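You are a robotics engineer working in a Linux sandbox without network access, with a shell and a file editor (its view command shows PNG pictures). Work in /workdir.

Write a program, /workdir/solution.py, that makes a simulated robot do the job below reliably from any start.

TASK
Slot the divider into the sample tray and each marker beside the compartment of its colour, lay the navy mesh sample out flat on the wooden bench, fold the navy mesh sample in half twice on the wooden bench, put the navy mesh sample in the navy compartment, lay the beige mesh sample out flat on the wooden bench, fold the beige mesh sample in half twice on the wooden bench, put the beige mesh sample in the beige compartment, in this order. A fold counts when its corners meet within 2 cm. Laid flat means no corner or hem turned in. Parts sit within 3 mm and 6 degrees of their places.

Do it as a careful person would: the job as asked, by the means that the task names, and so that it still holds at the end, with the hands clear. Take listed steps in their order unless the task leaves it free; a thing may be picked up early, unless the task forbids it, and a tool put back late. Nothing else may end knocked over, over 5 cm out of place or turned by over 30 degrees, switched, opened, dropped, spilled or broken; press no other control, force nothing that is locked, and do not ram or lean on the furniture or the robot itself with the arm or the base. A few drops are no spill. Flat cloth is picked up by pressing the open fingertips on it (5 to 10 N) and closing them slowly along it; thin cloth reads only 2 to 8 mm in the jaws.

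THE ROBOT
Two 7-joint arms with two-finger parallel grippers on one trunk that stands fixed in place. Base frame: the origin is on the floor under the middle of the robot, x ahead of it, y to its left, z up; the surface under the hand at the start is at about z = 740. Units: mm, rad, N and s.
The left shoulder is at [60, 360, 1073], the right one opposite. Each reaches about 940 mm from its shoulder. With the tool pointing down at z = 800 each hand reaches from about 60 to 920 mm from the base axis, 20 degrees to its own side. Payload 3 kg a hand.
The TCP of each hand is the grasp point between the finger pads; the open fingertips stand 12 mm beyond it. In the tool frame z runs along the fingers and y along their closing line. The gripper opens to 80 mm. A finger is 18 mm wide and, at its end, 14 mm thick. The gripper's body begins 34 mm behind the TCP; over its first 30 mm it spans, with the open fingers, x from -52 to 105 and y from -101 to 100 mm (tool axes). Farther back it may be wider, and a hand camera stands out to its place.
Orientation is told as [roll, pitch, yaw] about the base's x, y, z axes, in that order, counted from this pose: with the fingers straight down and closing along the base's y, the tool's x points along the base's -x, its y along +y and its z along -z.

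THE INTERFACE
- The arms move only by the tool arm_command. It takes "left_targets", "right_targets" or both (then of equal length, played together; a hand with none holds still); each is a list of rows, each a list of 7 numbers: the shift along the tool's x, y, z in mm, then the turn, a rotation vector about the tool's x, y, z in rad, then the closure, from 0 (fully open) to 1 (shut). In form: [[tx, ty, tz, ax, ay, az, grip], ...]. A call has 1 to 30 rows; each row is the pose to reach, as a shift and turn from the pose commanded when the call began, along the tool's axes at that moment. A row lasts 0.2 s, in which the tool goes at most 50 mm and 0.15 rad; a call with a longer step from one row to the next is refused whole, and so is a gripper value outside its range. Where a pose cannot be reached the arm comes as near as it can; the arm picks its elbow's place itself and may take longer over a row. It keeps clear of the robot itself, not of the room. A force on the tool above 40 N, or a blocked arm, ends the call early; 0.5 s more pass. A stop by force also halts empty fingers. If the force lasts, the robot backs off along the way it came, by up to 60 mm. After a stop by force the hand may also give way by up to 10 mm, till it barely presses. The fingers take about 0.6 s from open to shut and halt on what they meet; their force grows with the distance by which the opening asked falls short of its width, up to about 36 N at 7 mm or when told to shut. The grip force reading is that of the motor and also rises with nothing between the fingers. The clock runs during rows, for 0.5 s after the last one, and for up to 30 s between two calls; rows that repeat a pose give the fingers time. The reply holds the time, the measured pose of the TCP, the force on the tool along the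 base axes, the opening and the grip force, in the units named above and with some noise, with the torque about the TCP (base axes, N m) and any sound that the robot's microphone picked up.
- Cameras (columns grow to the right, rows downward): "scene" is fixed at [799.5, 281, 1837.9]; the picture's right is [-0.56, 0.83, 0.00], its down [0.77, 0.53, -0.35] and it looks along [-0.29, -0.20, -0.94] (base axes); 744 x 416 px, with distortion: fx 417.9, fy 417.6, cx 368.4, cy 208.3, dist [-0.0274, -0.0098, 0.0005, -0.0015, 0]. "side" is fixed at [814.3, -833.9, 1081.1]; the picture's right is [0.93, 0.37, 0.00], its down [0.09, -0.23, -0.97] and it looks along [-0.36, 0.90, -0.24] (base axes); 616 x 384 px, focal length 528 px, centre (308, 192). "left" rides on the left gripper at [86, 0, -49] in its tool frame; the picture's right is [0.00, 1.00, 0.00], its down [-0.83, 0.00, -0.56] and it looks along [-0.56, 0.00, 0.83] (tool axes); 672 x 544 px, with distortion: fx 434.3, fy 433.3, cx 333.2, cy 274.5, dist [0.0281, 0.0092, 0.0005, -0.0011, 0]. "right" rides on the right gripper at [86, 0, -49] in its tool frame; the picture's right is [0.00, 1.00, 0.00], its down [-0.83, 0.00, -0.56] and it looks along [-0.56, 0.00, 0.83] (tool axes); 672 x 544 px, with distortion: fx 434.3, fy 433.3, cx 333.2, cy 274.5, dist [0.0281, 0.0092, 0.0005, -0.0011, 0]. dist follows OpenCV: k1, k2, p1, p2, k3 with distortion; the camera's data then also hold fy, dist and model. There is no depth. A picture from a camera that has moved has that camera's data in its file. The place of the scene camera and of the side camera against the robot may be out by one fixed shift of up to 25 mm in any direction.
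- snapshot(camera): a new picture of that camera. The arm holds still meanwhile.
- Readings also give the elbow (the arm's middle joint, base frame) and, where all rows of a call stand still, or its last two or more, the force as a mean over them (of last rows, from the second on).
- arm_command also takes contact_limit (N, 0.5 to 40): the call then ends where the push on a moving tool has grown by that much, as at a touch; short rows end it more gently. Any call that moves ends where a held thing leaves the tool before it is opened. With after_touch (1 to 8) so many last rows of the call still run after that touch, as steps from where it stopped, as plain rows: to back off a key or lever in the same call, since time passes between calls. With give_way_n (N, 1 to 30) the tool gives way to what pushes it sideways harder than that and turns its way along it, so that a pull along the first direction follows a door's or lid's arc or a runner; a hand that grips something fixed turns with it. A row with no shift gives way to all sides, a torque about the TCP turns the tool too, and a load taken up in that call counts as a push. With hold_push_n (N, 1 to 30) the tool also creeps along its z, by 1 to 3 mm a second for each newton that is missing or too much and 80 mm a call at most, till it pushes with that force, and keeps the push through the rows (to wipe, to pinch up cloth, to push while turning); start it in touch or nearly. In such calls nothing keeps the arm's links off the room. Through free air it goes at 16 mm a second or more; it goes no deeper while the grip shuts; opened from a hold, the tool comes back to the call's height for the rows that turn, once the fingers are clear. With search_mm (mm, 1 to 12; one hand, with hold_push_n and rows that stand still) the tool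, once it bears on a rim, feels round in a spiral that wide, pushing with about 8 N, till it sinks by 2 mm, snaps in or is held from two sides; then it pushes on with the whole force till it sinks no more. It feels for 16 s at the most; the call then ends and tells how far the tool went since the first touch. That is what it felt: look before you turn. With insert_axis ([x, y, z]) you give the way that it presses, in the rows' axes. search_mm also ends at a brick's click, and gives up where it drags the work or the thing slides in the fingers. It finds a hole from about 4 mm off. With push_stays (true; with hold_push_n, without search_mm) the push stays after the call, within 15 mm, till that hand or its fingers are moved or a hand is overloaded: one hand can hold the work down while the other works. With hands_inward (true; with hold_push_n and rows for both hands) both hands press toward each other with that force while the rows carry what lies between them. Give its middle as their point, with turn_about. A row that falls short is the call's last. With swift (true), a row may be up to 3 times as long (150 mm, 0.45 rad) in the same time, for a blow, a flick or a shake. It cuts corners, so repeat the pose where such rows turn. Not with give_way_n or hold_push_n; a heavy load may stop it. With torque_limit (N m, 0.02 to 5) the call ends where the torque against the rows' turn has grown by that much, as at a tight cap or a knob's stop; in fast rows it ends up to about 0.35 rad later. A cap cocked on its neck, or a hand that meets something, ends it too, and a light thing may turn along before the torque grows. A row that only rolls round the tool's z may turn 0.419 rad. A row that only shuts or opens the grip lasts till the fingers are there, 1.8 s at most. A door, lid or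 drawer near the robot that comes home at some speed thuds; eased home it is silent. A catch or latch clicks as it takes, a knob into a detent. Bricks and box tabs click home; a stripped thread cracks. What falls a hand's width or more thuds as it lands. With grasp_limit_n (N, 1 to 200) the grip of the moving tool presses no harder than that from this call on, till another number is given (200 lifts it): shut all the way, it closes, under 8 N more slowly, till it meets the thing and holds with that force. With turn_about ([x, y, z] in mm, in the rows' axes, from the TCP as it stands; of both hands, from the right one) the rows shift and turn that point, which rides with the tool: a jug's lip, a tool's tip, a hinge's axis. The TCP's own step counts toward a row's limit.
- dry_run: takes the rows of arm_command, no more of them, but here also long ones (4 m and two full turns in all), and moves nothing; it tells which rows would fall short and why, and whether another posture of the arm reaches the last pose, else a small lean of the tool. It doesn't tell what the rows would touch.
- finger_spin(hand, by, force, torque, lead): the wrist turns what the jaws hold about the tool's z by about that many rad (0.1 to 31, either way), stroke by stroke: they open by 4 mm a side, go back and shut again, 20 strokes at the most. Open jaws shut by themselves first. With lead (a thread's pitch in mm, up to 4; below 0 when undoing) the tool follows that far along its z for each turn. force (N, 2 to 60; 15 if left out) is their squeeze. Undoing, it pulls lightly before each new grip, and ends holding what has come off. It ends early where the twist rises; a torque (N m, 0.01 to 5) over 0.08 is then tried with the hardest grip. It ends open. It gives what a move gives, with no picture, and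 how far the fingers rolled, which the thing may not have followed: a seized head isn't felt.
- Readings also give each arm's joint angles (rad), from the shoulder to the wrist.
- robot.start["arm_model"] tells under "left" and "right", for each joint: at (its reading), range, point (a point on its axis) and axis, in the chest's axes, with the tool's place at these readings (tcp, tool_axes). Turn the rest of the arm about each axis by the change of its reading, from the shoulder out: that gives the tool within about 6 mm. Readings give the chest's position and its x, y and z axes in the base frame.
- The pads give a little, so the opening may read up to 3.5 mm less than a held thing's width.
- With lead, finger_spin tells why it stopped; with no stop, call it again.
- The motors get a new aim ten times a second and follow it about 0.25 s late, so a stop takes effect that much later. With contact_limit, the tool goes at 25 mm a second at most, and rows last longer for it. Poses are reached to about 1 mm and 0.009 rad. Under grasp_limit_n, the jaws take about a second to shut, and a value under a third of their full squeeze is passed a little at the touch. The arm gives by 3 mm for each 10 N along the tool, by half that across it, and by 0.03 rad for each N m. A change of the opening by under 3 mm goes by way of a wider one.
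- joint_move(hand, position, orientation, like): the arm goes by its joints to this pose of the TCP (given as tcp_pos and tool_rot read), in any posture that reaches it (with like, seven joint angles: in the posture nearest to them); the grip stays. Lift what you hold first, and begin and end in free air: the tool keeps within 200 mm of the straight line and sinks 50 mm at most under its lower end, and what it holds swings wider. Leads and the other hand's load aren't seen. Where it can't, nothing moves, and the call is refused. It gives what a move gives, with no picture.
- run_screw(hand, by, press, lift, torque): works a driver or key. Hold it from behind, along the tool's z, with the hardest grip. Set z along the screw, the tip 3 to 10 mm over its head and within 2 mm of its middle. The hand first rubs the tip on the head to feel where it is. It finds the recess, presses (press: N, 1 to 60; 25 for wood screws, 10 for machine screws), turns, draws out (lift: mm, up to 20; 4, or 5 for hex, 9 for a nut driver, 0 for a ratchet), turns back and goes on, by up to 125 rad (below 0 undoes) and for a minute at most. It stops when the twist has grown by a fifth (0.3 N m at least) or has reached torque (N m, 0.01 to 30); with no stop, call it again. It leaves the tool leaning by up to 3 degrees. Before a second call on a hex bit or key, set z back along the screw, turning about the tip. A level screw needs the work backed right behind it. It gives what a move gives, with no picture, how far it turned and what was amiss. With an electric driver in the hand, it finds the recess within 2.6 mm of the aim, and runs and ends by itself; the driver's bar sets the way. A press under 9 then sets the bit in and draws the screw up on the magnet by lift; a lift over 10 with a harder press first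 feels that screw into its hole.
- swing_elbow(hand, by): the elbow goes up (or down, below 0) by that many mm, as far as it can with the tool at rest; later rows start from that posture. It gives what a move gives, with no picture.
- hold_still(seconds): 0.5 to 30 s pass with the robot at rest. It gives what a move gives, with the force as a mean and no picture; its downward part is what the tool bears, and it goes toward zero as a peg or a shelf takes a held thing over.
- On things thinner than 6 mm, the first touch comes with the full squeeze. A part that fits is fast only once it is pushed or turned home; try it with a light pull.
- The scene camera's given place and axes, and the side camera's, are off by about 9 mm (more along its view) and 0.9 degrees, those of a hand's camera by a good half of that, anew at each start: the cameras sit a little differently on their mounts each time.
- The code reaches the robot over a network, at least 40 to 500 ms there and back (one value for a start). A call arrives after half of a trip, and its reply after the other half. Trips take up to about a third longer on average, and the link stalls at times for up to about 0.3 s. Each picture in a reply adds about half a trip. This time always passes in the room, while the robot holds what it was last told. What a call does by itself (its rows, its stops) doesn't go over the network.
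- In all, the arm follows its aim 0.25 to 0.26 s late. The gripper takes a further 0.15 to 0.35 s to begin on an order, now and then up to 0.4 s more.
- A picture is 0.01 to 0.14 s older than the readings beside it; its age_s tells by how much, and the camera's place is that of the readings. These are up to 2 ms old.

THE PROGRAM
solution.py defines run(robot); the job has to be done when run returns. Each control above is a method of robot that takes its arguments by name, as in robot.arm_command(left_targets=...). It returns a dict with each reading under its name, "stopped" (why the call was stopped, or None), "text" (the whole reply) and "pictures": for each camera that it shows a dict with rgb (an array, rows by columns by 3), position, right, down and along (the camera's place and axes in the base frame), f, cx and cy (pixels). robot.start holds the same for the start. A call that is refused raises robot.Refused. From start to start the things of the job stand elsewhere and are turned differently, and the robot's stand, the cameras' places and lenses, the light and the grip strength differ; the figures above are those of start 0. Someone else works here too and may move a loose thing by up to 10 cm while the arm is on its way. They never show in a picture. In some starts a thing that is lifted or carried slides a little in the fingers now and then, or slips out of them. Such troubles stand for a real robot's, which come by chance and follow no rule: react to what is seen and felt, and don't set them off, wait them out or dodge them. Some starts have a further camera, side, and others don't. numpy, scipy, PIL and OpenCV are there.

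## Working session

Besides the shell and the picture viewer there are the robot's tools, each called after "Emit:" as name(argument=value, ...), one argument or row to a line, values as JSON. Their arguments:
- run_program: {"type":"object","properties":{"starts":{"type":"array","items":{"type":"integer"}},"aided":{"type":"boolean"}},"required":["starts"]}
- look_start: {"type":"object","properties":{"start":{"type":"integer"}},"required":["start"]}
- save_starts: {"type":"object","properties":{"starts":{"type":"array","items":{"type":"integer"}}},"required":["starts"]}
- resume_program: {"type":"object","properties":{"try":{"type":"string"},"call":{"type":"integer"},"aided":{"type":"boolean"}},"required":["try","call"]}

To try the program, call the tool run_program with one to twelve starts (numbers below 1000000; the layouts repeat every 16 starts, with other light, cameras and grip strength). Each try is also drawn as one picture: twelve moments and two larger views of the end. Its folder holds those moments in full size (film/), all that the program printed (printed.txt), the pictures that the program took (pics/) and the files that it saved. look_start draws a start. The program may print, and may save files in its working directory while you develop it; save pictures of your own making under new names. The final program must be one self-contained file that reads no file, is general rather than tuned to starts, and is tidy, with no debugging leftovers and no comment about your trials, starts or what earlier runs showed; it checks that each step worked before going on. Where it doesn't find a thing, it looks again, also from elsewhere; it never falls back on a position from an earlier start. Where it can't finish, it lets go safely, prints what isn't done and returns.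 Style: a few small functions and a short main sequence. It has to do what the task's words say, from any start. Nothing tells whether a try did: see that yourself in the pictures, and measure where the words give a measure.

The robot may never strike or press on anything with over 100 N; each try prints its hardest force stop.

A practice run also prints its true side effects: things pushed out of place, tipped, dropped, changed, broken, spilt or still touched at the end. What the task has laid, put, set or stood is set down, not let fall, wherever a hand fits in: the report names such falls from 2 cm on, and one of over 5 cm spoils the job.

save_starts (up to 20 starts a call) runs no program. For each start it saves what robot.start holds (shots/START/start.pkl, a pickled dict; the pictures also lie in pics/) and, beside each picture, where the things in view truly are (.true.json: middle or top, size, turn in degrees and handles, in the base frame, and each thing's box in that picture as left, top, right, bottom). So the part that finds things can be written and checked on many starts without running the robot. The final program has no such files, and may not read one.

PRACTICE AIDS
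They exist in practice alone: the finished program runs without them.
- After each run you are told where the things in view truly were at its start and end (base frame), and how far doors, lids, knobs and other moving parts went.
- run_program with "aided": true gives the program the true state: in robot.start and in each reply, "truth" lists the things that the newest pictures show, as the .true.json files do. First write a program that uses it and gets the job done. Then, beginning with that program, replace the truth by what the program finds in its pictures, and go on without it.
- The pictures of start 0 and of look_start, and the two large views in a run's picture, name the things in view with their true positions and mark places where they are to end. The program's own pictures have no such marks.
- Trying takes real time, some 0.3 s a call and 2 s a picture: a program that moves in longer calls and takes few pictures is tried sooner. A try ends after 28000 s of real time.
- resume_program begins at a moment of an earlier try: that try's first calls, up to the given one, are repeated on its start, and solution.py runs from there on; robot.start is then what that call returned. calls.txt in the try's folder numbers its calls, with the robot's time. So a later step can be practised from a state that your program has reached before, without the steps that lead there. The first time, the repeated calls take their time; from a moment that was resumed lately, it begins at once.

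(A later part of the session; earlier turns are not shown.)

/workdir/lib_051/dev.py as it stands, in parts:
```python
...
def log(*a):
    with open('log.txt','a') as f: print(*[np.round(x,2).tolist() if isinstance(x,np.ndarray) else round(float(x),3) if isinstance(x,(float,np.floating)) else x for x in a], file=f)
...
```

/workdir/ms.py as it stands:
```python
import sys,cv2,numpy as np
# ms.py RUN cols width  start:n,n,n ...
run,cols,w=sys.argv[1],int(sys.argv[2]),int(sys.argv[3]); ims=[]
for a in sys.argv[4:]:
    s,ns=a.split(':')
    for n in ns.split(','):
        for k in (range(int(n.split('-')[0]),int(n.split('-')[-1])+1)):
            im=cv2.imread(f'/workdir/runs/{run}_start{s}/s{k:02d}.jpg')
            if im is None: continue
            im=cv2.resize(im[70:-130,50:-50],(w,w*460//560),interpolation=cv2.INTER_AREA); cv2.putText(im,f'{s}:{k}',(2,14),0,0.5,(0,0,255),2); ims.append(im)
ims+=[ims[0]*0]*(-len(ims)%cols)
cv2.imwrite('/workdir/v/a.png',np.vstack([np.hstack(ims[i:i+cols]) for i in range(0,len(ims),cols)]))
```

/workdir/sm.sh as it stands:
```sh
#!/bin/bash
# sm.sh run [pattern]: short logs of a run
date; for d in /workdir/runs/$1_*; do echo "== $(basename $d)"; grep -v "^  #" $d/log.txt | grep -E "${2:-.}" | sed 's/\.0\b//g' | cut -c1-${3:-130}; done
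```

```bash
cd /workdir && cat lib/00_head.py lib/dev.py lib/10_arms.py lib/20_view.py
```

```text
"""Fits out the sample tray, then lays out, folds and stows the two mesh samples.

Units are mm, rad and N, all in the robot's base frame.
"""
from functools import cached_property
from typing import NamedTuple

import cv2
import numpy as np
from scipy import ndimage
from scipy.optimize import least_squares
from scipy.spatial.transform import Rotation

HANDS = ("left", "right")
SIDE = {"left": 1, "right": -1}
OTHER = {"left": "right", "right": "left"}
UP = np.array([0.0, 0.0, 1.0])
BENCH = 740.0
TIP = 12.0                              # the fingertips stand this far beyond the TCP
LENS = np.array([86.0, 0.0, -49.0])     # a hand's camera in its tool frame
LENS_PITCH = 0.594                      # the camera looks this far ahead of the fingers


class Trouble(Exception):
    """A step cannot be done."""


# ---------------------------------------------------------------- geometry

def vec(*values):
    return np.array(values, float)


def at(point, z):
    return vec(point[0], point[1], z)


def heading(angle):
    return np.stack([np.cos(angle), np.sin(angle), np.zeros_like(angle)], -1)


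def bearing(direction):
    return np.arctan2(direction[1], direction[0])


def span(a, b=(0, 0)):
    """Distance in the plane of the bench."""
    return np.hypot(a[0] - b[0], a[1] - b[1])


def wrap(angle, period=2 * np.pi, middle=0.0):
    return (angle - middle + period / 2) % period - period / 2 + middle


def spin(rotation_vector):
    return cv2.Rodrigues(np.array(rotation_vector, float))[0]


def turn_of(matrix):
    return Rotation.from_matrix(matrix).as_rotvec()


def yawed(angles):
    return Rotation.from_rotvec(np.multiply.outer(angles, UP)).as_matrix()


def lattice(*ranges):
    return np.stack(np.meshgrid(*ranges, indexing="ij"), -1).reshape(-1, len(ranges))


def grid(centre, reach, step):
    steps = np.arange(-reach, reach + step / 2, step)
    return centre + lattice(steps, steps, [0])


def combine(centres, axes):
    """Every centre with every set of axes."""
    return np.repeat(centres, len(axes), 0), np.tile(axes, (len(centres), 1, 1))


def tool(yaw=0.0, pitch=0.0, roll=0.0):
    """Axes of a hand; with no pitch and roll its fingers point straight down."""
    return Rotation.from_euler("xyz", [roll, pitch, yaw]).as_matrix() * [-1, 1, -1]


import os, time, pickle
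def log(*a):
    with open('log.txt','a') as f: print(*[np.round(x,2).tolist() if isinstance(x,np.ndarray) else round(float(x),3) if isinstance(x,(float,np.floating)) else x for x in a], file=f)
def startno(): return int(os.getcwd().split('start')[-1].split('_')[0])
def runno(): return int(os.path.basename(os.getcwd()).split('_')[0])
TRUTH = {}; LIMIT = 900
class Spy:
    def __init__(s, robot):
        s.r = robot; s.start = robot.start; s.Refused = robot.Refused; s.n = 0; s.note(robot.start); s.t0 = time.time()
    def note(s, rep):
        for t in (rep.get('truth') or []):
            if isinstance(t, dict): TRUTH[t['name']] = t
    def __getattr__(s, name):
        def call(**kw):
            if time.time()-s.t0 > LIMIT: raise SystemExit('dev time limit')
            t = time.time(); rep = getattr(s.r, name)(**kw); s.note(rep); s.n += 1
            if name == 'snapshot':
                log('  #%d snap %s' % (s.n, kw['camera']))
                if rep.get('truth'): pickle.dump(dict(TRUTH), open('truth_%03d.pkl' % s.n, 'wb'))
            elif 'time' in rep:
                hs = [h for h in HANDS if h+'_targets' in kw or kw.get('hand') == h]
                log('  #%d %s %.0fs t=%.0f' % (s.n, name[:5], time.time()-t, rep['time']), (rep['stopped'] or '')[:160], *['%s %s f%s w%s' % (h[0], rep[h+'_tcp_pos'], rep[h+'_contact_force'], rep[h+'_grip_width']) for h in hs], *([l for l in rep['text'].split('\n') if 'first touch' in l or 'sound' in l or 'hear' in l]))
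            return rep
        return call

NM={'divider':'tray divider','navy':'navy marker','beige':'beige marker'}
def truth(n, pose):
    t = TRUTH.get(NM[n])
    return ('err', pose[0]-t['centre'], t['tilt']) if t else ()
def keep(name, v):
    pickle.dump(dict(rgb=v.rgb.astype(np.uint8), place=v.place, frame=v.frame, inner=v.inner, lens=v.lens.copy()), open(name+'.pkl','wb'))

NSHOW=[0]
def show(m, colour):
    t=m.tone; im=np.clip((280*np.exp(t)-12)/(1+np.exp(t)),0,255); im=np.clip((im-im[m.seen].mean())*1.3+140,0,255).astype(np.uint8); im[~m.seen]//=3
    Q=lambda p:(int(round(p[1]-m.origin[1])),int(round(p[0]-m.origin[0])))
    if m.area:
        for p in m.outline[::3]: im[Q(p)[::-1]]=(255,0,0)
    for c in m.corners:
        for l in c.legs: cv2.line(im,Q(c.point),Q(c.point+l*c.clear),(0,255,0),1)
        cv2.putText(im,str(int(c.clear)),Q(c.point+c.legs.sum(0)*25),0,0.6,(255,255,0),2)
    NSHOW[0]+=1; [keep('s%02d_%d'%(NSHOW[0],k),v) for k,v in enumerate(m.views)]; cv2.imwrite('s%02d.jpg'%NSHOW[0], im[...,::-1])
    if m.area and len(im)>300: b=m.box(); log('see s%02d'%NSHOW[0], colour, int(m.area), m.whole, b[0][:2].round(), round(b[3]), round(b[4]), round(np.degrees(bearing(b[1])),1), [int(c.clear) for c in m.corners], 'FLAT'*bool(m.is_flat()))
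NOB=[0]
def oblique(f, colour, c):
    f.arms.park('left'); tray = c[1] < f.side - 250
    v=f.arms.look('right', at(c,750+6*tray)+[8,8,0], 170, 0.6 if tray else 0.85, 0.9); NOB[0]+=1
    if v: keep('ob%02d'%NOB[0], v); log('oblique', NOB[0])
def guarded(fn):
    def run(robot):
        import traceback
        try: fn(Spy(robot))
        except Trouble as e: log('TROUBLE', e)
        except Exception: log('CRASH', traceback.format_exc()); print('CRASH')
    return run
# ---------------------------------------------------------------- arms

class Arms:
    """Moves the hands to poses in the base frame and keeps the newest readings."""

    def __init__(self, robot):
        self.robot = robot
        self.now = robot.start
        self.chest = np.array(robot.start["chest position"])
        self.model = robot.start["arm_model"]
        self.gap = {hand: min(80.0, robot.start[hand + "_grip_width"]) for hand in HANDS}
        self.lens = {hand: np.zeros(6) for hand in HANDS}
        self.parking = {hand: vec(400, 690 * SIDE[hand], BENCH + 380) for hand in HANDS}

    def pos(self, hand):
        return np.array(self.now[hand + "_tcp_pos"])

    def axes(self, hand):
        roll, pitch, yaw = self.now[hand + "_tool_rot"]
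        return tool(yaw, pitch, roll)

    def width(self, hand):
        return self.now[hand + "_grip_width"]

    def weight(self, hand):
        self.now = self.robot.hold_still(seconds=1.0)
        return -self.now.get(hand + "_mean force", self.now[hand + "_contact_force"])[2]

    def shoulder(self, hand):
        return self.chest + self.model[hand]["point"][1]

    def forward(self, hand, joints, links=7):
        """The pose of the hand at these joint angles; with fewer links, the place of the joint after them."""
        model = self.model[hand]
        pos, axes = np.array([*model["point"], model["tcp"]][links]), np.array(model["tool_axes"]).T
        for i in reversed(range(links)):
            turn = spin(np.multiply(model["axis"][i], joints[i] - model["at"][i]))
            pos, axes = turn @ (pos - model["point"][i]) + model["point"][i], turn @ axes
        return pos + self.chest, axes

    def posture(self, hand, pos, axes):
        """Elbow-up joint angles for a pose, well inside their ranges and with the elbow clear of the trunk, or None."""
        low, high = np.array(self.model[hand]["range"]).T + [[0.12], [-0.12]]
        low[3] = 0.6
        swing = -SIDE[hand] * bearing(pos - self.shoulder(hand))
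        roll = wrap(SIDE[hand] * (bearing(axes[:, 1]) - np.pi / 2) + swing, middle=(low[6] + high[6]) / 2)
        joints = easy = np.clip([swing, 0.3, 0, 1.9, 0, 1.0, roll], low + 0.01, high - 0.01)

        def misfit(joints, stiffness):
            p, a = self.forward(hand, joints)
            return np.r_[p - pos, 200 * cv2.Rodrigues(a @ axes.T)[0].ravel(), (joints - easy) * [1, .1, 1.5, .1, 1, .1, .1] * stiffness]

        for stiffness in (30, 1):
            fit = least_squares(misfit, joints, bounds=(low, high), max_nfev=20, ftol=1e-3, args=[stiffness])
            joints = fit.x
        return joints if np.linalg.norm(fit.fun[:6]) < 2 and span(self.forward(hand, joints, 3)[0]) > 185 else None

    def reaches(self, hand, pos, axes):
        return self.posture(hand, pos, axes) is not None

    def apart(self, poses):
        """The least distance between the middle lines of the two forearms and wrists, at poses that they reach."""
        lines = []
        for hand, (pos, axes) in poses.items():
            joints = self.posture(hand, pos, axes)
            chain = [self.forward(hand, joints, links)[0] for links in (3, 5, 6)] + [pos - 100 * axes[:, 2]]
            lines.append(np.linspace(chain[:-1], chain[1:], 12).reshape(-1, 3))
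        return np.linalg.norm(lines[0][:, None] - lines[1], axis=2).min()

    def glide(self, ways, step=35, rows=1, **options):
        """Takes each hand through its list of (position, axes, gap); what is None or left out stays."""
        poses = {hand: [(self.pos(hand), self.axes(hand), self.gap[hand])] for hand in ways}
        for leg in zip(*ways.values()):
            starts = [poses[hand][-1] for hand in ways]
            ends = [[old if new is None else new for old, new in zip(start, (*goal, None, None))]
                    for start, goal in zip(starts, leg)]
            turns = [turn_of(a[1].T @ b[1]) for a, b in zip(starts, ends)]
            count = int(np.ceil(max(rows, *[np.linalg.norm(turn) / 0.14 for turn in turns],
                                    *[np.linalg.norm(b[0] - a[0]) / step for a, b in zip(starts, ends)])))
            for hand, a, b, turn in zip(ways, starts, ends, turns):
                poses[hand] += [(a[0] + (b[0] - a[0]) * u, a[1] @ spin(turn * u), a[2] + (b[2] - a[2]) * u)
                                for u in np.arange(1, count + 1) / count]
        for first in range(0, len(poses[hand]) - 1, 30):
            targets = {}
            for hand, path in poses.items():
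                origin, frame, _ = path[first]
                targets[hand + "_targets"] = [
                    [*(frame.T @ (p - origin)).tolist(), *turn_of(frame.T @ a).tolist(), float(np.clip(1 - gap / 80, 0, 1))]
                    for p, a, gap in path[first + 1:first + 31]]
                self.gap[hand] = path[first:first + 31][-1][2]
            self.now = self.robot.arm_command(**targets, **options)
            if self.now["stopped"]:
                return False
        return True

    def move(self, hand, pos=None, axes=None, gap=None, **options):
        return self.glide({hand: [(pos, axes, gap)]}, **options)

    def shift(self, hand, by, **options):
        return self.move(hand, self.pos(hand) + by, **options)

    def settle(self, hand, pos, axes):
        """Moves to a pose, and again while it is off by over a millimetre."""
        for _ in range(3):
            if not self.move(hand, pos, axes, step=20, rows=3) or np.linalg.norm(pos - self.pos(hand)) < 1:
                break

    def touch(self, hand, pos, axes=None, limit=4):
        """Moves gently toward a pose; tells whether it met something on the way."""
        return not self.move(hand, pos, axes, step=5, contact_limit=limit)

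    def carry(self, hand, pos, axes):
        """Goes straight to a pose; the hand turns the way round that its wrist allows."""
        start, joints = self.pos(hand), np.array(self.now[hand + "_joint angles"])
        change = self.posture(hand, pos, axes)
        if change is None:
            return False
        way = [(start + (pos - start) * u, self.forward(hand, joints + (change - joints) * u)[1]) for u in (1 / 3, 2 / 3)]
        return self.glide({hand: way + [(pos, axes)]}, step=30) and np.linalg.norm(pos - self.pos(hand)) < 15

    def travel(self, hand, pos, axes):
        """Goes through free air to a pose, and arrives with the elbow up."""
        joints = self.posture(hand, pos, axes)
        if joints is None:
            return False
        if self.pos(hand)[2] < BENCH + 170:
            self.move(hand, at(self.pos(hand), BENCH + 180))
        above = at(pos, max(pos[2], BENCH + 180))
        angles = Rotation.from_matrix(axes * [-1, 1, -1]).as_euler("xyz")
        try:
            self.now = self.robot.joint_move(hand=hand, position=above.tolist(), orientation=angles.tolist(),
                                             like=joints.tolist())
        except self.robot.Refused as why:
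            log('refused', why)
            return False
        if above[2] > pos[2]:
            self.move(hand, pos, axes)
        return np.linalg.norm(pos - self.pos(hand)) < 15

    def park(self, hand):
        if np.linalg.norm(self.pos(hand) - self.parking[hand]) > 30:
            self.travel(hand, self.parking[hand], tool(0.3 * SIDE[hand]))

    def photo(self, hand):
        return View(self.robot.snapshot(camera=hand)["pictures"][hand], self.lens[hand])

    def look(self, hand, spot, distance, tilt=0.2, yaw=0.0):
        """A picture of a spot; the view slants more and more till the arm can take it."""
        for slant in np.arange(tilt, 1.0, 0.1):
            axes = tool(yaw, LENS_PITCH - slant - 0.13)
            camera = spot + distance * (UP * np.cos(slant) - heading(yaw) * np.sin(slant))
            if self.travel(hand, camera - axes @ LENS, axes):
                self.now = self.robot.hold_still(seconds=0.5)
                return self.photo(hand)
        return None

    def scan(self, hand, spot, distance, tilt=0.12, yaw=0.0):
        """Three pictures of a spot from places close together, for heights; none if the arm can't take them."""
        views = [self.look(hand, spot, distance, tilt, yaw)]
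        if not views[0]:
            return []
        start = self.pos(hand)
        for step in ([-0.06, -0.03, 0], [-0.05, 0.17, 0]):
            self.glide({hand: [(start + yawed(yaw) @ step * distance,), (None,)]}, rows=2)
            views.append(self.photo(hand))
        return views


# ---------------------------------------------------------------- pictures

def blur(image, sigma):
    return cv2.GaussianBlur(image, (0, 0), sigma)


def sample(image, pixels):
    """The image's values at any array of pixel positions."""
    flat = pixels.reshape(-1, 2).astype(np.float32)
    padded = np.resize(flat, (len(flat) // 1024 + 1, 1024, 2))
    values = cv2.remap(image, padded, None, cv2.INTER_LINEAR, borderMode=cv2.BORDER_REPLICATE)
    return values.reshape(-1, *image.shape[2:])[:len(flat)].reshape(pixels.shape[:-1] + image.shape[2:])


class View:
    """A hand's picture with its camera; lens is the camera's turn and shift on its mount."""

    def __init__(self, picture, lens):
        self.lens = lens
        self.place = np.array(picture["position"], float)
        self.frame = np.array([picture["right"], picture["down"], picture["along"]], float).T
        self.inner = np.array([[picture["f"], 0, picture["cx"]],
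                               [0, picture.get("fy", picture["f"]), picture["cy"]], [0, 0, 1]])
        rgb = np.asarray(picture["rgb"], np.float32)
        source, _ = cv2.initUndistortRectifyMap(self.inner, np.array(picture.get("dist", [0] * 5), float), None,
                                                self.inner, rgb.shape[1::-1], cv2.CV_32FC2)
        self.rgb = np.clip(cv2.remap(rgb, source, None, cv2.INTER_CUBIC, borderMode=cv2.BORDER_REPLICATE), 0, 255)

    def camera(self):
        """The camera's place, and the matrix that turns a line of sight into a pixel."""
        return self.place + self.frame @ self.lens[3:], self.inner @ (self.frame @ spin(self.lens[:3])).T

    def pixels(self, points):
        place, matrix = self.camera()
        image = (points - place) @ matrix.T
        return image[..., :2] / np.maximum(image[..., 2:], 1)

    def on_plane(self, pixels, z):
        place, matrix = self.camera()
        rays = np.insert(np.reshape(pixels, (-1, 2)), 2, 1, axis=1) @ np.linalg.inv(matrix).T
        return place + rays * ((z - place[2]) / np.minimum(rays[:, 2:], -1e-3))

    def shows(self, pixels):
        """Which pixels lie in the picture and above the fingers."""
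        u, v = pixels[..., 0], pixels[..., 1]
        return (u > 3) & (u < self.rgb.shape[1] - 4) & (v > 3) & (v < self.inner[1, 2] + 0.29 * self.inner[1, 1])

    @cached_property
    def tone(self):
        """Log colours, so that shade and a colour cast only add."""
        return np.log(blur(self.rgb, 0.7) + 12)

    @cached_property
    def grain(self):
        """The direction of edges at a fine and a coarse scale, as vectors of the doubled angle."""
        colours = np.dstack([self.tone, 3.5 * self.rosy]).astype(np.float32)
        gx, gy = (cv2.Sobel(colours, -1, *order, scale=1 / 8) for order in ((1, 0), (0, 1)))
        xx, xy, yy = (gx * gx).sum(2), (gx * gy).sum(2), (gy * gy).sum(2)
        field = np.dstack([xx - yy, 2 * xy]) / (xx + yy + 0.012 ** 2 + 4 * np.median(xx + yy))[..., None]
        return blur(field, 0.8), blur(field, 3)

    @cached_property
    def detail(self):
        """The fine pattern alone, brought to one contrast wherever there is any."""
        grey = self.tone.mean(2)
        grey = grey - blur(grey, 3)
        power = blur(grey ** 2, 6)
        return grey / np.sqrt(power + 3 * np.percentile(power[:400], 10) + 1e-6)

    @cached_property
    def blue(self):
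        """How much bluer than the bench each pixel is."""
        blueness = self.tone[..., 2] - self.tone[..., 0]
        return blueness - np.percentile(blueness[:400], 30)

    @cached_property
    def light(self):
        """How much brighter than the bench each pixel is."""
        return self.tone[..., 1] - np.percentile(self.tone[:400, :, 1], 60)

    @cached_property
    def rosy(self):
        """How much less green than the bench each pixel is, against its red and blue."""
        rosiness = blur(self.tone[..., 0] + self.tone[..., 2] - 2 * self.tone[..., 1], 0.8)
        return rosiness - np.percentile(rosiness[:400], 60)

    @cached_property
    def brown(self):
        """From 0 to 1: how surely each pixel is the divider's dark brown, and not shaded wood."""
        return np.clip(12 * self.rosy - self.light - 0.7, 0, 1) * (self.light < -0.1) * (self.blue < 0.6)

    def cloth_at_fingers(self):
        """Whether a pattern of dots shows beside a fingertip, so coarse that its cloth must hang from there."""
        grey, row = blur(self.tone.mean(2), 3.5), int(self.inner[1, 2] + 0.27 * self.inner[1, 1])
        xx, xy, yy = (cv2.Sobel(grey, -1, *order)[row - 30:row + 30] for order in ((2, 0), (1, 1), (0, 2)))
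        dotted = abs(abs(xx + yy) - np.hypot(xx - yy, 2 * xy))
        return max(np.percentile(dotted[:, left:left + 70], 40) for left in range(40, grey.shape[1] - 110, 15)) > 0.0055

    def room_at(self, spots):
        """How far each of these spots of the bench is from the nearest thing on it, or from what is out of sight."""
        slope = np.hypot(*(np.linalg.norm(cv2.Sobel(self.tone, -1, *order, scale=1 / 8), axis=2) for order in ((1, 0), (0, 1))))
        taken = (blur(slope, 1) > 0.035 + 2 * np.median(slope)) | (self.blue > 0.5)
        corner = spots.min(0) - [200, 200, 0]
        ground = lattice(*(np.arange(corner[k], spots[:, k].max() + 200, 2) for k in (0, 1)), [BENCH])
        pixels = self.pixels(ground)
        free = self.shows(pixels) & (sample(taken.astype(np.float32), pixels) < 0.5)
        room = 2 * ndimage.distance_transform_edt(free.reshape(len(np.unique(ground[:, 0])), -1))
        return room[tuple(((spots - corner)[:, :2] / 2).astype(int).T)]
```

```bash
cd /workdir && cat lib/30_rigid.py lib/35_tray.py lib/36_parts.py lib/40_grasp.py
```

```text
# ---------------------------------------------------------------- finding rigid things

class Shape:
    """Points along a thing's edges: each with its edge's direction and the normals of its two faces."""

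    def __init__(self, edges, spacing, least=0.4):
        rows = []
        for a, b, first, second in edges:
            length = np.linalg.norm(b - a)
            count = max(2, round(length / spacing))
            rows += [(a + (b - a) * (i + 0.5) / count, (b - a) / length, first, second) for i in range(count)]
        self.points, self.along, *self.faces = np.moveaxis(np.array(rows, np.float32), 1, 0)
        self.least = least * len(rows)

    def project(self, view, centres, axes):
        """For many poses: the points' pixels, their edges' normals in the picture, and which of them show."""
        place, matrix = view.camera()
        turn = np.moveaxis(matrix @ axes, 1, 0).astype(np.float32)
        u, v, w = turn @ self.points.T + (matrix @ (centres - place).T).astype(np.float32)[..., None]
        du, dv, dw = turn @ self.along.T
        w = np.maximum(w, 1)
        u, v = u / w, v / w
        nx, ny = dv - v * dw, u * dw - du
        length = np.sqrt(nx * nx + ny * ny) + 1e-6
        sight = np.einsum("ni,nij->nj", place - centres, axes).astype(np.float32)
        facing = np.maximum(*(sight @ face.T - (self.points * face).sum(1) for face in self.faces))
        pixels = np.stack([u, v], -1)
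        return pixels, nx / length, ny / length, (facing > 0.05 * w) & view.shows(pixels)

    def score(self, views, centres, axes, scale=0):
        """How well the edges lie on edges of the pictures at each pose, from about 0 to 1."""
        centres, axes, total, count = centres.reshape(-1, 3), axes.reshape(-1, 3, 3), 0, 0
        for view in views:
            pixels, nx, ny, seen = self.project(view, centres, axes)
            grain = sample(view.grain[scale], pixels)
            total = total + (seen * (grain[..., 0] * (nx * nx - ny * ny) + grain[..., 1] * 2 * nx * ny)).sum(1)
            count = count + seen.sum(1)
        return np.squeeze(total / np.maximum(count, self.least))

    def hunt(self, views, centres, axes, spread, rounds=7):
        """The best pose near the given ones, by random steps that shrink; spread is three shifts and three turns."""
        random = np.random.default_rng(0)
        for k in range(rounds):
            scores = self.score(views, centres, axes, int(k < rounds / 2))
            best = np.argsort(-scores)[:24]
            if k == rounds - 1:
                return centres[best[0]], axes[best[0]]
            parents = np.tile(best, 20)
            steps = random.normal(size=(len(parents), 6)) * spread * 0.62 ** k
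            steps[:len(best)] = 0
            centres, axes = centres[parents] + steps[:, :3], Rotation.from_rotvec(steps[:, 3:]).as_matrix() @ axes[parents]

    def match(self, view, centre, axes, reach, signed):
        """The picture's edge nearest to each visible point: indices, pixels, normals and weights."""
        pixels, nx, ny, seen = (value[0] for value in self.project(view, centre[None], axes[None]))
        pixels, normals, steps = pixels[seen], np.c_[nx, ny][seen], np.arange(-reach - 1, reach + 1.1, 0.5)
        line = pixels[:, None] + steps[:, None] * normals[:, None]
        profile = sum(sample(view.rgb, line + k * normals[:, None, ::-1] * [1, -1]) for k in (-2, -1, 0, 1, 2)) / 5
        slope = ndimage.gaussian_filter1d(profile, 1.4, axis=1, order=1)
        slope = np.maximum(slope[..., :2].sum(-1), 0) if signed else np.linalg.norm(slope, axis=-1)
        rank = slope * np.exp(-(steps / reach) ** 2)
        rank[:, 1:-1] *= (slope[:, 1:-1] >= slope[:, 2:]) & (slope[:, 1:-1] >= slope[:, :-2])
        best = rank[:, 1:-1].argmax(1) + 1
        before, peak, after = (slope[np.arange(len(best)), best + k] for k in (-1, 0, 1))
        offset = steps[best] + 0.25 * np.clip((after - before) / (2 * peak - before - after + 1e-6), -2, 2)
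        weight = peak / (peak + 0.04 * view.rgb.mean()) * (rank[:, 1:-1].max(1, initial=0) > 0)
        return np.flatnonzero(seen), pixels + offset[:, None] * normals, normals, weight

    def fit(self, views, centre, axes, free, lenses=(), signed=False, seeds=None):
        """Refines the free ones of a pose's three shifts and three turns, and the given lenses with it."""
        def apply(x):
            change = np.zeros(6)
            change[list(free)] = x[:len(free)]
            for i, lens in enumerate(lenses):
                lens[:] = x[len(free) + 1 + 6 * i:][:6] * [.01, .01, .01, 1, 1, 1]
            return centre + change[:3], spin(change[3:] * 0.01) @ axes

        def misfit(x):
            c, a = apply(x)
            gaps = [weight * (((view.pixels(self.points[i] @ a.T + c) - found) * normals).sum(1) + x[len(free)] * signed)
                    for view, (i, found, normals, weight) in zip(views, matches)]
            return np.r_[np.concatenate(gaps), 0.02 * x[:len(free)], 0.3 * x[len(free):]]

        x = np.r_[np.zeros(len(free) + 1), np.ravel([lens / [.01, .01, .01, 1, 1, 1] for lens in lenses])]
        for reach in (4, 3, 2, 2):
            matches = [self.match(view, *pose, reach, signed) for view, pose in zip(views, seeds or [apply(x)] * len(views))]
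            x = least_squares(misfit, x, loss="cauchy", f_scale=5 if seeds else reach / 8, max_nfev=15).x
            seeds = None
        self.res = misfit(x); self.x = x; self.matches = matches
        return apply(x)


def frame_edges(x, y, z, length, width, bright_inside):
    """A level rectangle's edges, run so that their normals in a picture point to the bright side."""
    ring = [vec(x + i * length / 2, y + j * width / 2, z) for i, j in ((-1, -1), (1, -1), (1, 1), (-1, 1))]
    ring = ring if bright_inside else ring[::-1]
    return [(ring[i - 1], ring[i], UP, UP) for i in range(4)]


def box_edges(size):
    half, unit = np.diag(size) / 2, np.eye(3)
    return [(a * half[i - 1] + b * half[i - 2] - half[i], a * half[i - 1] + b * half[i - 2] + half[i],
             a * unit[i - 1], b * unit[i - 2]) for i in range(3) for a in (-1, 1) for b in (-1, 1)]


# ---------------------------------------------------------------- the tray

SLOT = {"navy": vec(-100, -120, 16), "beige": vec(100, -120, 16), "divider": vec(0, 31, 6)}
COMPARTMENT = {"navy": vec(-100, 31, 6), "beige": vec(100, 31, 6)}
TRAY_HEIGHT = 30.0
TRAY_RIM = (frame_edges(0, 0, TRAY_HEIGHT, 410, 310, True) + frame_edges(0, 31, TRAY_HEIGHT, 394, 232, False))
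TRAY = Shape(TRAY_RIM + [edge for colour in COMPARTMENT for edge in
                         frame_edges(*COMPARTMENT[colour], 40, 120, colour == "beige")
                         + frame_edges(*SLOT[colour][:2], TRAY_HEIGHT, 14.6, 50.6, False)], 6, least=0.08)


def tray_in(view):
    """The tray's pose from one picture, going by its navy label, or None."""
    for least in (0.6, 0.45, 0.33, 0.24):
        _, labels, stats, _ = cv2.connectedComponentsWithStats((view.blue > least).astype(np.uint8))
        for label in np.flatnonzero(stats[1:, 4] > 200) + 1:
            spots = view.on_plane(np.argwhere(labels == label)[:, ::-1], BENCH + 6)[:, :2]
            middle, size, degrees = cv2.minAreaRect(spots.astype(np.float32))
            if 90 < max(size) < 150 and 25 < min(size) < 60:
                axes = yawed(np.radians(degrees) + (size[0] > size[1]) * np.pi / 2 + vec(0, np.pi))
                pose = TRAY.hunt([view], at(middle, BENCH + 6) - axes @ COMPARTMENT["navy"], axes, [6, 6, 5, .01, .01, .03])
                log('tray_in', least, TRAY.score([view], *pose))
                if TRAY.score([view], *pose) > 0.35:
                    return pose
    return None


def tray_near(view, centre, axes, reach):
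    """The tray's pose from one picture, if it is within reach of a given pose, or None."""
    centres, turns = combine(grid(centre, reach, min(8, reach / 2)), yawed(np.arange(-reach, reach + 1, 8) / 200) @ axes)
    best = np.argsort(-Shape(TRAY_RIM, 20).score([view], centres, turns, 1))[:300]
    pose = TRAY.hunt([view], centres[best], turns[best], [3, 3, 0, 0, 0, 0.015])
    log('tray_near', TRAY.score([view], *pose), pose[0] - centre)
    return TRAY.fit([view], *pose, [0, 1, 5], signed=True) if TRAY.score([view], *pose) > 0.5 else None
# ---------------------------------------------------------------- the divider and the markers

NAME = {"divider": "divider", "navy": "navy marker", "beige": "beige marker"}
SIZE = {"divider": vec(231, 8, 36), "navy": vec(50, 14, 42), "beige": vec(50, 14, 42)}
STANCES = (np.eye(3), spin([np.pi / 2, 0, 0]), spin([0, np.pi / 2, 0]))


class Box(Shape):
    """A box's shape; it scores low on edges that run on beyond its corners, and a brown one on other colours."""

    def __init__(self, size, spacing, brown=False):
        edges = box_edges(size)
        self.skin = brown and Shape([(size * [-0.48, y, z], size * [0.48, y, z], *[vec(0, 2 * y, 0)] * 2)
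                                     for y in (-0.5, 0.5) for z in (-0.44, -0.25, 0.25, 0.44)], 2 * spacing)
        super().__init__(edges, spacing)
        self.beyond = Shape([(end + way * 5, end + way * 17, *faces) for a, b, *faces in edges
                             for end, way in ((a, (a - b) / np.linalg.norm(a - b)), (b, (b - a) / np.linalg.norm(a - b)))
                             if np.linalg.norm(a - b) > 20], 12)

    def score(self, views, centre, axes, scale=0):
        score = super().score(views, centre, axes, scale) - 0.6 * np.maximum(self.beyond.score(views, centre, axes, scale), 0)
        for view in views if self.skin else ():
            pixels, _, _, seen = self.skin.project(view, centre.reshape(-1, 3), axes.reshape(-1, 3, 3))
            score = score + 0.5 / len(views) * np.squeeze((seen * (sample(view.brown, pixels) - 0.7)).mean(1) * 2)
        return score


BOX = {name: Box(size, size[0] / 12, name == "divider") for name, size in SIZE.items()}


def face_colour(views, name, centre, axes):
    """Blueness and brightness, against the bench, of the faces that a box at this pose would show."""
    blues, lights = [], []
    skin = lattice(*[np.linspace(-1, 1, 6)] * 3)
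    skin = skin[(abs(skin) == 1).sum(1) == 1]
    points, normals = centre + (skin * SIZE[name] / 2) @ axes.T, np.fix(skin) @ axes.T
    for view in views:
        pixels, sight = view.pixels(points), view.place - points
        pixels = pixels[view.shows(pixels) & ((sight * normals).sum(1) > 0.3 * np.linalg.norm(sight, axis=1))]
        blues += list(sample(view.blue, pixels))
        lights += list(sample(view.light, pixels))
    return (np.median(blues), np.median(lights)) if blues else (np.nan, np.nan)


def has_colour(views, name, centre, axes):
    blue, light = face_colour(views, name, centre, axes)
    return {"navy": blue > 0.45, "beige": blue < 0.35 and light > -0.5, "divider": blue < 0.6 and light < -0.15}[name]


def lettering(views, centre, axes):
    """How much rougher a marker's faces are near its top, where the name stands, than lower down."""
    x, z = np.meshgrid(np.arange(-18, 19, 3), [15.5, 13, 10.5, 0, -5, -10, -15])
    total, weights = 0, 0.3
    for view in views:
        sight = (view.place - centre) @ axes
        pixels = view.pixels(centre + np.stack([x, 0 * x + 7 * np.sign(sight[1]), z], -1) @ axes.T)
        rough = abs(np.diff(sample(view.light, pixels))).mean(1)
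        weight = view.shows(pixels).all() * (sight[1] / np.linalg.norm(sight)) ** 2 * 4
        total, weights = total + weight * (rough[:3].mean() - 2 * rough[3:].mean()), weights + weight
    return np.clip(2 * total / weights, -0.25, 0.25)


def rate(views, name, centre, axes):
    """How surely the part is at a pose, and the pose with the part's top as its z."""
    flips = [axes, axes * [1, -1, -1]]
    marks = [0.01 * flip[2, 2] + (name != "divider") * lettering(views, centre, flip) for flip in flips]
    score = (BOX[name].score(views, centre, axes) + max(marks)) * has_colour(views, name, centre, axes)
    return score, (centre, flips[np.argmax(marks)])


def divider_guesses(views, spot):
    """Sets of poses along the runs of places that every picture shows brown."""
    steps, shown, brown = np.arange(-260, 260, 4), 0, 0
    places = at(spot, BENCH) + lattice(steps, steps, np.arange(2, 90, 4))
    for view in views:
        pixels = view.pixels(places)
        shown = shown + view.shows(pixels)
        brown = brown + view.shows(pixels) * (sample(view.brown, pixels) > 0.4)
    solid = (shown > 1) & (brown == shown)
    labels = ndimage.label(ndimage.binary_dilation(solid.reshape(len(steps), len(steps), -1), iterations=2))[0].ravel()
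    counts = np.bincount(labels[solid])
    for label in (label for label in np.argsort(-counts)[:3] if counts[label] > 100):
        run = places[solid & (labels == label)]
        along = np.linalg.svd(run - run.mean(0), full_matrices=False)[2][0]
        axes = yawed(bearing(along)) @ spin([0, -np.arcsin(along[2]), 0])
        centres = run.mean(0) + lattice(np.arange(-60, 61, 6), [-4, 0, 4], [-8, -4, 0, 4, 8]) @ axes.T
        for rolls in np.arange(0, np.pi, np.pi / 24).reshape(6, 4):
            yield combine(centres, np.array([axes @ spin([roll, 0, 0]) for roll in rolls]))


def marker_guesses(views, spot, level, doubt):
    """Sets of poses at the places, about that high above the bench, where the edges look most like a marker's."""
    size, spots, busy = SIZE["navy"], grid(at(spot, BENCH + level + 15), 240, 6), 0
    for view in views:
        pixels = view.pixels(spots)
        busy = busy + view.shows(pixels) * (sample(blur(np.linalg.norm(view.grain[0], axis=2), 9), pixels) > 0.1)
    spots, rough = spots[busy >= 2], Box(size, 12.5)
    tilts = [spin([x, y, 0]) for x, y in ((0, 0), (0.3, 0), (-0.3, 0), (0, 0.28), (0, -0.28))]
    for stance, tries in zip(STANCES, (8, 3, 3) if len(spots) > 1 else ()):
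        centres, axes = combine(spots + UP * (abs(stance[2]) @ size / 2 - 15), yawed(np.arange(0, np.pi, 0.24)) @ stance)
        scores = np.concatenate([np.ravel(rough.score(views, centres[i:i + 2000], axes[i:i + 2000], 1))
                                 for i in range(0, len(centres), 2000)]) - doubt(centres)
        for _ in range(tries):
            best, yaw = centres[scores.argmax()], bearing(axes[scores.argmax()] @ stance[0])
            scores[np.linalg.norm(centres - best, axis=1) < 20] = -9
            near = yawed(yaw + np.arange(-6, 7) * 0.24)
            yield combine(grid(best, 12, 4), np.concatenate([near @ tilt @ stance for tilt in tilts]))


def search_part(views, name, spot, level, doubt, least):
    """The pose of a part near a spot, or None; its score, less the doubt about its place, has to reach the least."""
    size = SIZE[name]
    guesses = divider_guesses(views, spot) if name == "divider" else marker_guesses(views, spot, level, doubt)
    found = [rate(views, name, *BOX[name].hunt(views, *poses, [4, 4, 5, *[8 / size[0]] * 3], 8)) for poses in guesses]
    found = [(score, settled(views, name, *pose)) for score, pose in found if score > least]
    found = [(score - doubt(centre), (centre, axes)) for score, (centre, axes) in found
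             if centre[2] - abs(axes[2]) @ size / 2 > BENCH - 6]
    log(name, level, sorted([round(float(f[0]), 2) for f in found])[::-1][:3])
    return max([(least, None), *found], key=lambda item: item[0])[1]


def settled(views, name, centre, axes):
    """A part's pose made exact; it counts as level unless a tilt fits the pictures clearly better."""
    box = BOX[name]
    flat = box.hunt(views, *combine(grid(centre, 4, 2), levelled(axes)[None]), [2, 2, 4, 0, 0, 4 / SIZE[name][0]])
    level = box.score(views, *flat) > box.score(views, centre, axes) - (0.12 if name == "divider" else 0.03)
    return refine(views, name, *(flat if level else (centre, axes)))


def levelled(axes):
    """The nearest axes of which one is plumb."""
    plumb = axes[:, np.argmax(abs(axes[2]))]
    return spin(np.cross(plumb * np.sign(plumb[2]), UP) / np.sinc(np.arccos(min(1, abs(plumb[2]))) / np.pi)) @ axes


def refine(views, name, centre, axes):
    """Fits a part's pose to the pictures; a part that rests level stays level."""
    return BOX[name].fit(views, centre, axes, [0, 1, 2, 5] if abs(axes[2]).max() > 0.9999 else range(6))
# ---------------------------------------------------------------- planning grasps

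def hand_points(gap):
    """Points on the outside of a hand, in its tool frame."""
    x, side, outer, z = lattice([-9, 0, 9], [-1, 1], [0, 0.5, 1], np.arange(TIP, -35, -7.5)).T
    fingers = np.c_[x, side * (gap / 2 + outer * (14 + 0.6 * (TIP - z))), z]
    return np.r_[fingers, lattice(np.linspace(-52, 105, 12), np.linspace(-100, 100, 14), [-34])]


def clearance(points, boxes):
    """The distance from each point to the nearest of the boxes, given as (centre, axes, size)."""
    return np.min([np.linalg.norm(np.maximum(abs((points - centre) @ axes) - size / 2, 0), axis=-1)
                   for centre, axes, size in boxes], axis=0)


def fixed_boxes(tray):
    """The tray's walls and floor, and the bench under it."""
    centre, axes = tray
    blocks = [(0, -120, 15, 410, 70, 30), (0, 151, 15, 410, 8, 30), (-201, 0, 15, 8, 310, 30), (201, 0, 15, 8, 310, 30),
              (0, 0, 3, 410, 310, 6), (0, 0, -100, 4000, 4000, 200)]
    return [(centre + axes @ block[:3], axes, vec(*block[3:])) for block in blocks]


def seat(tray, name):
    """The pose of a part that sits in its slot."""
    centre, axes = tray
    return centre + axes @ (SLOT[name] + UP * SIZE[name][2] / 2), axes @ yawed(np.pi / 2)


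class Grasp(NamedTuple):
    point: np.ndarray       # the TCP in the part's frame
    frame: np.ndarray       # the tool's axes in the part's frame, once the pads hold it
    skew: float             # how far the pads slant against the part before they close
    width: float

    def gap(self):
        return self.width + 16 + 40 * abs(self.skew)

    def hand(self, pose, closed=True):
        """The hand's pose for a pose of the part."""
        slant = spin(self.frame[:, 0] * self.skew * (not closed))
        return pose[0] + pose[1] @ self.point, pose[1] @ slant @ self.frame


def grasps(name, axes):
    """Ways to hold a part as it rests, the plainest first."""
    size, unit, options = SIZE[name], np.eye(3), []
    top = np.argmax(abs(axes[2]))
    up = unit[top] * np.sign(axes[2, top])
    deepest = size[1] - TIP - 2 if top == 1 else 9
    leans, skews = np.radians([0, -11, 11, -22, 22, -33, 33, -45, 45, -57, 57]), np.radians([0, -5, 5, -10, 10, -15, 15, -20, 20])
    for across in (k for k in range(3) if k != top and size[k] < 60):
        shifts = (0, -13, 13) if name != "divider" else (45, 60, 75, 90) if across == 1 else (65, 85)
        for sign, shift, lean, skew, rise in lattice([-1, 1], shifts, leans, skews, (0, 4)):
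            frame = np.c_[np.cross(unit[across] * sign, -up), unit[across] * sign, -up]
            point = up * (size[top] / 2 - deepest + rise) + frame[:, 0] * shift
            cost = abs(lean) + 2.5 * abs(skew) + abs(shift) / 100 + rise / 10
            options.append((cost, Grasp(point, frame @ spin([0, lean, 0]), skew, size[across])))
    return [grasp for _, grasp in sorted(options, key=lambda option: option[0])]


def plan_transfer(arms, options, pose, goals, boxes):
    """One of the grasps, and one of the goals to which the right hand can take the part with it, or None."""
    def room(pos, axes, points):
        far = np.linalg.norm(pos - 207 * axes[:, 2] - arms.shoulder("right")) > 800
        return 0 if far else clearance(pos + points @ axes.T, boxes).min()

    def reaches(pos, axes):
        return arms.reaches("right", pos, axes) and arms.reaches("right", pos + UP * 60, axes)

    for margin in (6, 1):
        for grasp in options:
            points, (pos, axes) = hand_points(grasp.gap()), grasp.hand(pose, closed=False)
            if room(pos, axes, points) > 1 and room(pos + UP * 6, axes, points) > margin:
                free = [goal for goal in goals if room(*grasp.hand(goal), points) > 1]
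                goal = free and reaches(pos, axes) and next((goal for goal in free if reaches(*grasp.hand(goal))), None)
                if goal:
                    return grasp, goal
    return None
```

```bash
cd /workdir; ls runs/052_start426 | head -50 | tr '\n' ' '; echo; sed -n '1,5p;150,160p' runs/052_start426/calls.txt | cut -c1-260; ls runs/052_start426/pics | head -12; ls runs/052_start426/pics | wc -l; ls runs/052_start426/film; cat runs/052_start426/pics/$(ls runs/052_start426/pics | grep json | tail -1) | head -c 700; df -h /workdir | tail -1; ./sm.sh 052 "inspect 2" 100 | grep -v ==
```

```text
calls.txt film film.png hang02.pkl hang03.pkl hang04.pkl hang05.pkl hang06.pkl log.txt ob01.pkl ob02.pkl ob03.pkl ob04.pkl ob05.pkl ob06.pkl pics printed.txt s01.jpg s01_0.pkl s01_1.pkl s01_2.pkl s02.jpg s02_0.pkl s02_1.pkl s02_2.pkl s03.jpg s03_0.pkl s03_1.pkl s03_2.pkl s04.jpg s04_0.pkl s04_1.pkl s04_2.pkl s05.jpg s05_0.pkl s05_1.pkl s05_2.pkl s06.jpg s06_0.pkl s06_1.pkl s06_2.pkl s07.jpg s07_0.pkl s07_1.pkl s07_2.pkl s08.jpg s08_0.pkl s08_1.pkl s08_2.pkl s09.jpg 
1 2.5 s joint_move
2 4.6 s joint_move
3 5.9 s hold_still
4 6.2 s snapshot
5 8.3 s joint_move
150 301.2 s arm_command
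151 301.6 s snapshot
152 304.5 s joint_move
153 308.7 s joint_move
154 312.5 s joint_move
155 313.9 s arm_command
156 314.3 s snapshot
157 314.8 s snapshot
158 316.9 s arm_command
159 318.9 s arm_command
160 320.6 s arm_command
000_left.json
000_left.png
000_right.json
000_right.png
000_scene.json
000_scene.png
000_side.json
000_side.png
005_right.json
005_right.png
008_right.json
008_right.png
208
00_0s.png
01_37s.png
02_76s.png
03_119s.png
04_170s.png
05_241s.png
06_299s.png
07_412s.png
08_568s.png
09_712s.png
10_833s.png
11_950s.png
{"position": [335.1, -375.1, 917.5], "right": [0.0195, 0.9998, 0.0031], "down": [0.8228, -0.0178, 0.5681], "along": [0.568, -0.0085, -0.823], "f": 434.3, "cx": 333.2, "cy": 274.5, "fy": 433.3, "dist": [0.0281, 0.0092, 0.0005, -0.0011, 0], "model": "radial", "age_s": 0.021}/dev/vda        252G  9.9G   72G  13% /
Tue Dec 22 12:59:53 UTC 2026
inspect 2 s09 beyond [-0, 5] exp [-2, 6] hump 6 z 8 7 turn 0
inspect 2 s10 beyond [7, 1] exp [6, -0] hump 6 z 7 6 turn 0
inspect 2 s09 beyond [-0, 7] exp [-6, 6] hump 6 z 7 7 turn -1
inspect 2 s10 beyond [5, -3] exp [3, -4] hump 3 z 7 7 turn -1
inspect 2 s04 beyond [-0, 5] exp [-3, 5] hump 4 z 8 7 turn 1
inspect 2 s05 beyond [9, 1] exp [8, 2] hump 4 z 9 8 turn 1
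inspect 2 s05 beyond [-0, 5] exp [-0, 4] hump 7 z 10 8 turn -1
inspect 2 s06 beyond [4, 3] exp [5, 3] hump 4 z 7 6 turn -1
inspect 2 s04 beyond [1, 13] exp [-14, 11] hump 7 z 6 5 turn 1
inspect 2 s05 beyond [1, -5] exp [1, -5] hump 5 z 8 8 turn 1
inspect 2 s13 beyond [-1, 5] exp [-3, 5] hump 6 z 6 6 turn -1
inspect 2 s07 beyond [0, 5] exp [-9, 5] hump 7 z 7 6 turn 0
inspect 2 s08 beyond [3, -1] exp [1, -2] hump 4 z 8 7 turn 0
inspect 2 s05 beyond [-0, 5] exp [-5, 6] hump 7 z 7 5 turn 0
inspect 2 s06 beyond [8, -1] exp [8, -1] hump 4 z 8 8 turn 0
inspect 2 s05 beyond [-0, 8] exp [-6, 8] hump 7 z 5 4 turn -1
inspect 2 s06 beyond [4, -2] exp [3, -7] hump 5 z 8 8 turn -1
inspect 2 s04 beyond [4, 4] exp [4, 4] hump 6 z 9 7 turn 0
inspect 2 s05 beyond [5, 3] exp [5, 4] hump 4 z 6 6 turn 0
inspect 2 s06 beyond [-0, 9] exp [3, 9] hump 11 z 9 7 turn 0
```

```bash
cd /workdir && for r in 051 052; do for d in runs/${r}_start*; do python3 - $d <<'E'
import sys,re
L=[l.strip() for l in open(sys.argv[1]+'/log.txt') if not l.startswith('  #')]
for i,l in enumerate(L):
    if l=='STACK True':
        before=[x for x in L[:i] if x.startswith('inspect 4')][-1]
        p2=[x for x in L[:i] if x.startswith('pinched')][-1]
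        p=[x for x in L[i:] if x.startswith('pinched')][:1]
        a=[x for x in L[i:] if x.startswith('inspect 4')][:1]
        s=[x for x in L[i:] if x.startswith(('stowed','SHUTTLE'))][:1]
        g=lambda x: re.search(r'beyond (\[.*?\]).*hump (\d+)',x).groups()
        if p and a: print(sys.argv[1][-3:], p2.split()[1], g(before), p[0].split()[1], g(a[0]), s and re.findall(r'\[[^\[]*?\]',s[0])[-3:-1])
E
done; done
```

```text
336 [11.6] ('[-0.0, 8.0]', '9') [17.0] ('[4.0, 8.0]', '17') ['[-10.53, 13.8]', '[154.66, 187.99]']
336 [12.0] ('[5.0, 9.0]', '9') [17.5] ('[5.0, 12.0]', '3') ['[-2.16, 10.08]', '[149.48, 195.56]']
337 [11.1] ('[3.0, 8.0]', '13') [16.6] ('[2.0, 3.0]', '23') ['[3.46, 10.84]', '[155.38, 179.86]']
338 [8.1] ('[5.0, 6.0]', '5') [14.5] ('[-1.0, 7.0]', '13') ['[-2.16, 18.21]', '[151.81, 189.36]']
338 [8.5] ('[5.0, 13.0]', '2') [16.4] ('[5.0, 14.0]', '12') ['[-3.09, 2.51]', '[154.48, 189.78]']
339 [10.4] ('[-1.0, 8.0]', '4') [15.1] ('[-2.0, 7.0]', '22') ['[3.69, 9.72]', '[154.14, 185.93]']
339 [10.6] ('[5.0, 13.0]', '15') [16.1] ('[4.0, 11.0]', '16') ['[12.85, -2.34]', '[152.74, 183.12]']
340 [9.1] ('[-0.0, 9.0]', '6') [15.8] ('[8.0, 8.0]', '3') ['[1.88, -0.76]', '[159.36, 194.34]']
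340 [8.9] ('[8.0, 13.0]', '8') [16.6] ('[5.0, 13.0]', '11') ['[-0.91, 9.7]', '[151.57, 192.45]']
341 [9.8] ('[3.0, 8.0]', '5') [16.0] ('[-1.0, 7.0]', '3') ['[5.67, 2.57]', '[150.59, 186.47]']
341 [10.6] ('[6.0, 9.0]', '8') [16.5] ('[4.0, 23.0]', '15') ['[-6.65, 8.35]', '[158.55, 193.43]']
342 [9.6] ('[-2.0, 8.0]', '9') [14.7] ('[-2.0, 15.0]', '11') ['[8.11, 0.08]', '[151.96, 188.49]']
343 [11.1] ('[-1.0, 7.0]', '7') [16.0] ('[-2.0, 11.0]', '2') ['[8.83, -1.08]', '[154.42, 193.57]']
343 [10.9] ('[5.0, 12.0]', '7') [18.1] ('[-4.0, 27.0]', '2') ['[5.52, -4.75]', '[151.51, 207.05]']
343 [11.5] ('[4.0, 7.0]', '6') [17.6] ('[7.0, 8.0]', '17') ['[7.42, 9.86]', '[153.49, 189.71]']
344 [9.7] ('[-1.0, 8.0]', '4') [12.7] ('[0.0, 5.0]', '3') ['[7.86, -1.73]', '[154.62, 190.45]']
344 [9.5] ('[5.0, 9.0]', '9') [15.5] ('[5.0, 8.0]', '11') ['[1.92, 9.13]', '[152.18, 195.6]']
345 [11.9] ('[-0.0, 6.0]', '5') [16.9] ('[6.0, 5.0]', '4') ['[7.66, -5.17]', '[155.21, 189.37]']
345 [11.4] ('[4.0, 9.0]', '8') [16.4] ('[5.0, 4.0]', '17') ['[2.98, 16.94]', '[176.58, 185.24]']
345 [11.7] ('[4.0, 10.0]', '8') [16.9] ('[3.0, 11.0]', '29') ['[3.7, 7.82]', '[152.82, 182.45]']
346 [11.6] ('[-0.0, 9.0]', '8') [16.5] ('[-3.0, 11.0]', '14') ['[-0.68, 7.14]', '[154.06, 185.64]']
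346 [10.6] ('[19.0, 9.0]', '9') [16.9] ('[9.0, 5.0]', '18') ['[22.69, 6.68]', '[152.39, 176.41]']
346 [10.9] ('[5.0, 9.0]', '4') [15.6] ('[5.0, 11.0]', '3') ['[-5.4, 6.46]', '[150.86, 195.09]']
347 [10.5] ('[10.0, 6.0]', '7') [17.3] ('[3.0, 7.0]', '13') ['[5.92, 12.7]', '[151.77, 190.24]']
347 [11.1] ('[7.0, 10.0]', '5') [13.7] ('[8.0, 4.0]', '9') ['[-15.95, 14.66]', '[165.14, 191.33]']
410 [12.1] ('[-1.0, 7.0]', '10') [16.5] ('[1.0, 6.0]', '6') ['[5.61, 2.82]', '[151.44, 189.72]']
411 [10.9] ('[-2.0, 8.0]', '9') [16.7] ('[-1.0, 7.0]', '3') ['[10.26, -10.12]', '[153.0, 196.72]']
419 [8.9] ('[-3.0, 9.0]', '3') [15.2] ('[-2.0, 27.0]', '4') ['[-0.19, 3.32]', '[153.8, 198.26]']
423 [11.6] ('[-0.0, 7.0]', '7') [15.3] ('[-1.0, 8.0]', '30') ['[3.3, 18.16]', '[155.11, 184.42]']
426 [11.7] ('[10.0, 6.0]', '7') [16.7] ('[6.0, 9.0]', '11') ['[0.29, 2.7]', '[155.53, 188.46]']
435 [11.4] ('[3.0, 11.0]', '8') [17.6] ('[4.0, 16.0]', '3') ['[-12.97, 5.33]', '[148.6, 191.99]']
439 [9.2] ('[0.0, 7.0]', '6') [17.8] ('[2.0, 7.0]', '2') ['[3.54, 0.91]', '[155.76, 191.93]']
442 [10.8] ('[3.0, 7.0]', '12') [15.5] ('[-1.0, 8.0]', '11') ['[3.77, 19.95]', '[149.51, 186.05]']
443 [8.5] ('[0.0, 21.0]', '4') [14.1] ('[0.0, 34.0]', '2') ['[-5.41, 0.33]', '[159.56, 200.71]']
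```

```bash
cd /workdir && python3 ms.py 052 5 380 411:13-20 419:8-9
```

```text
(no output)
```

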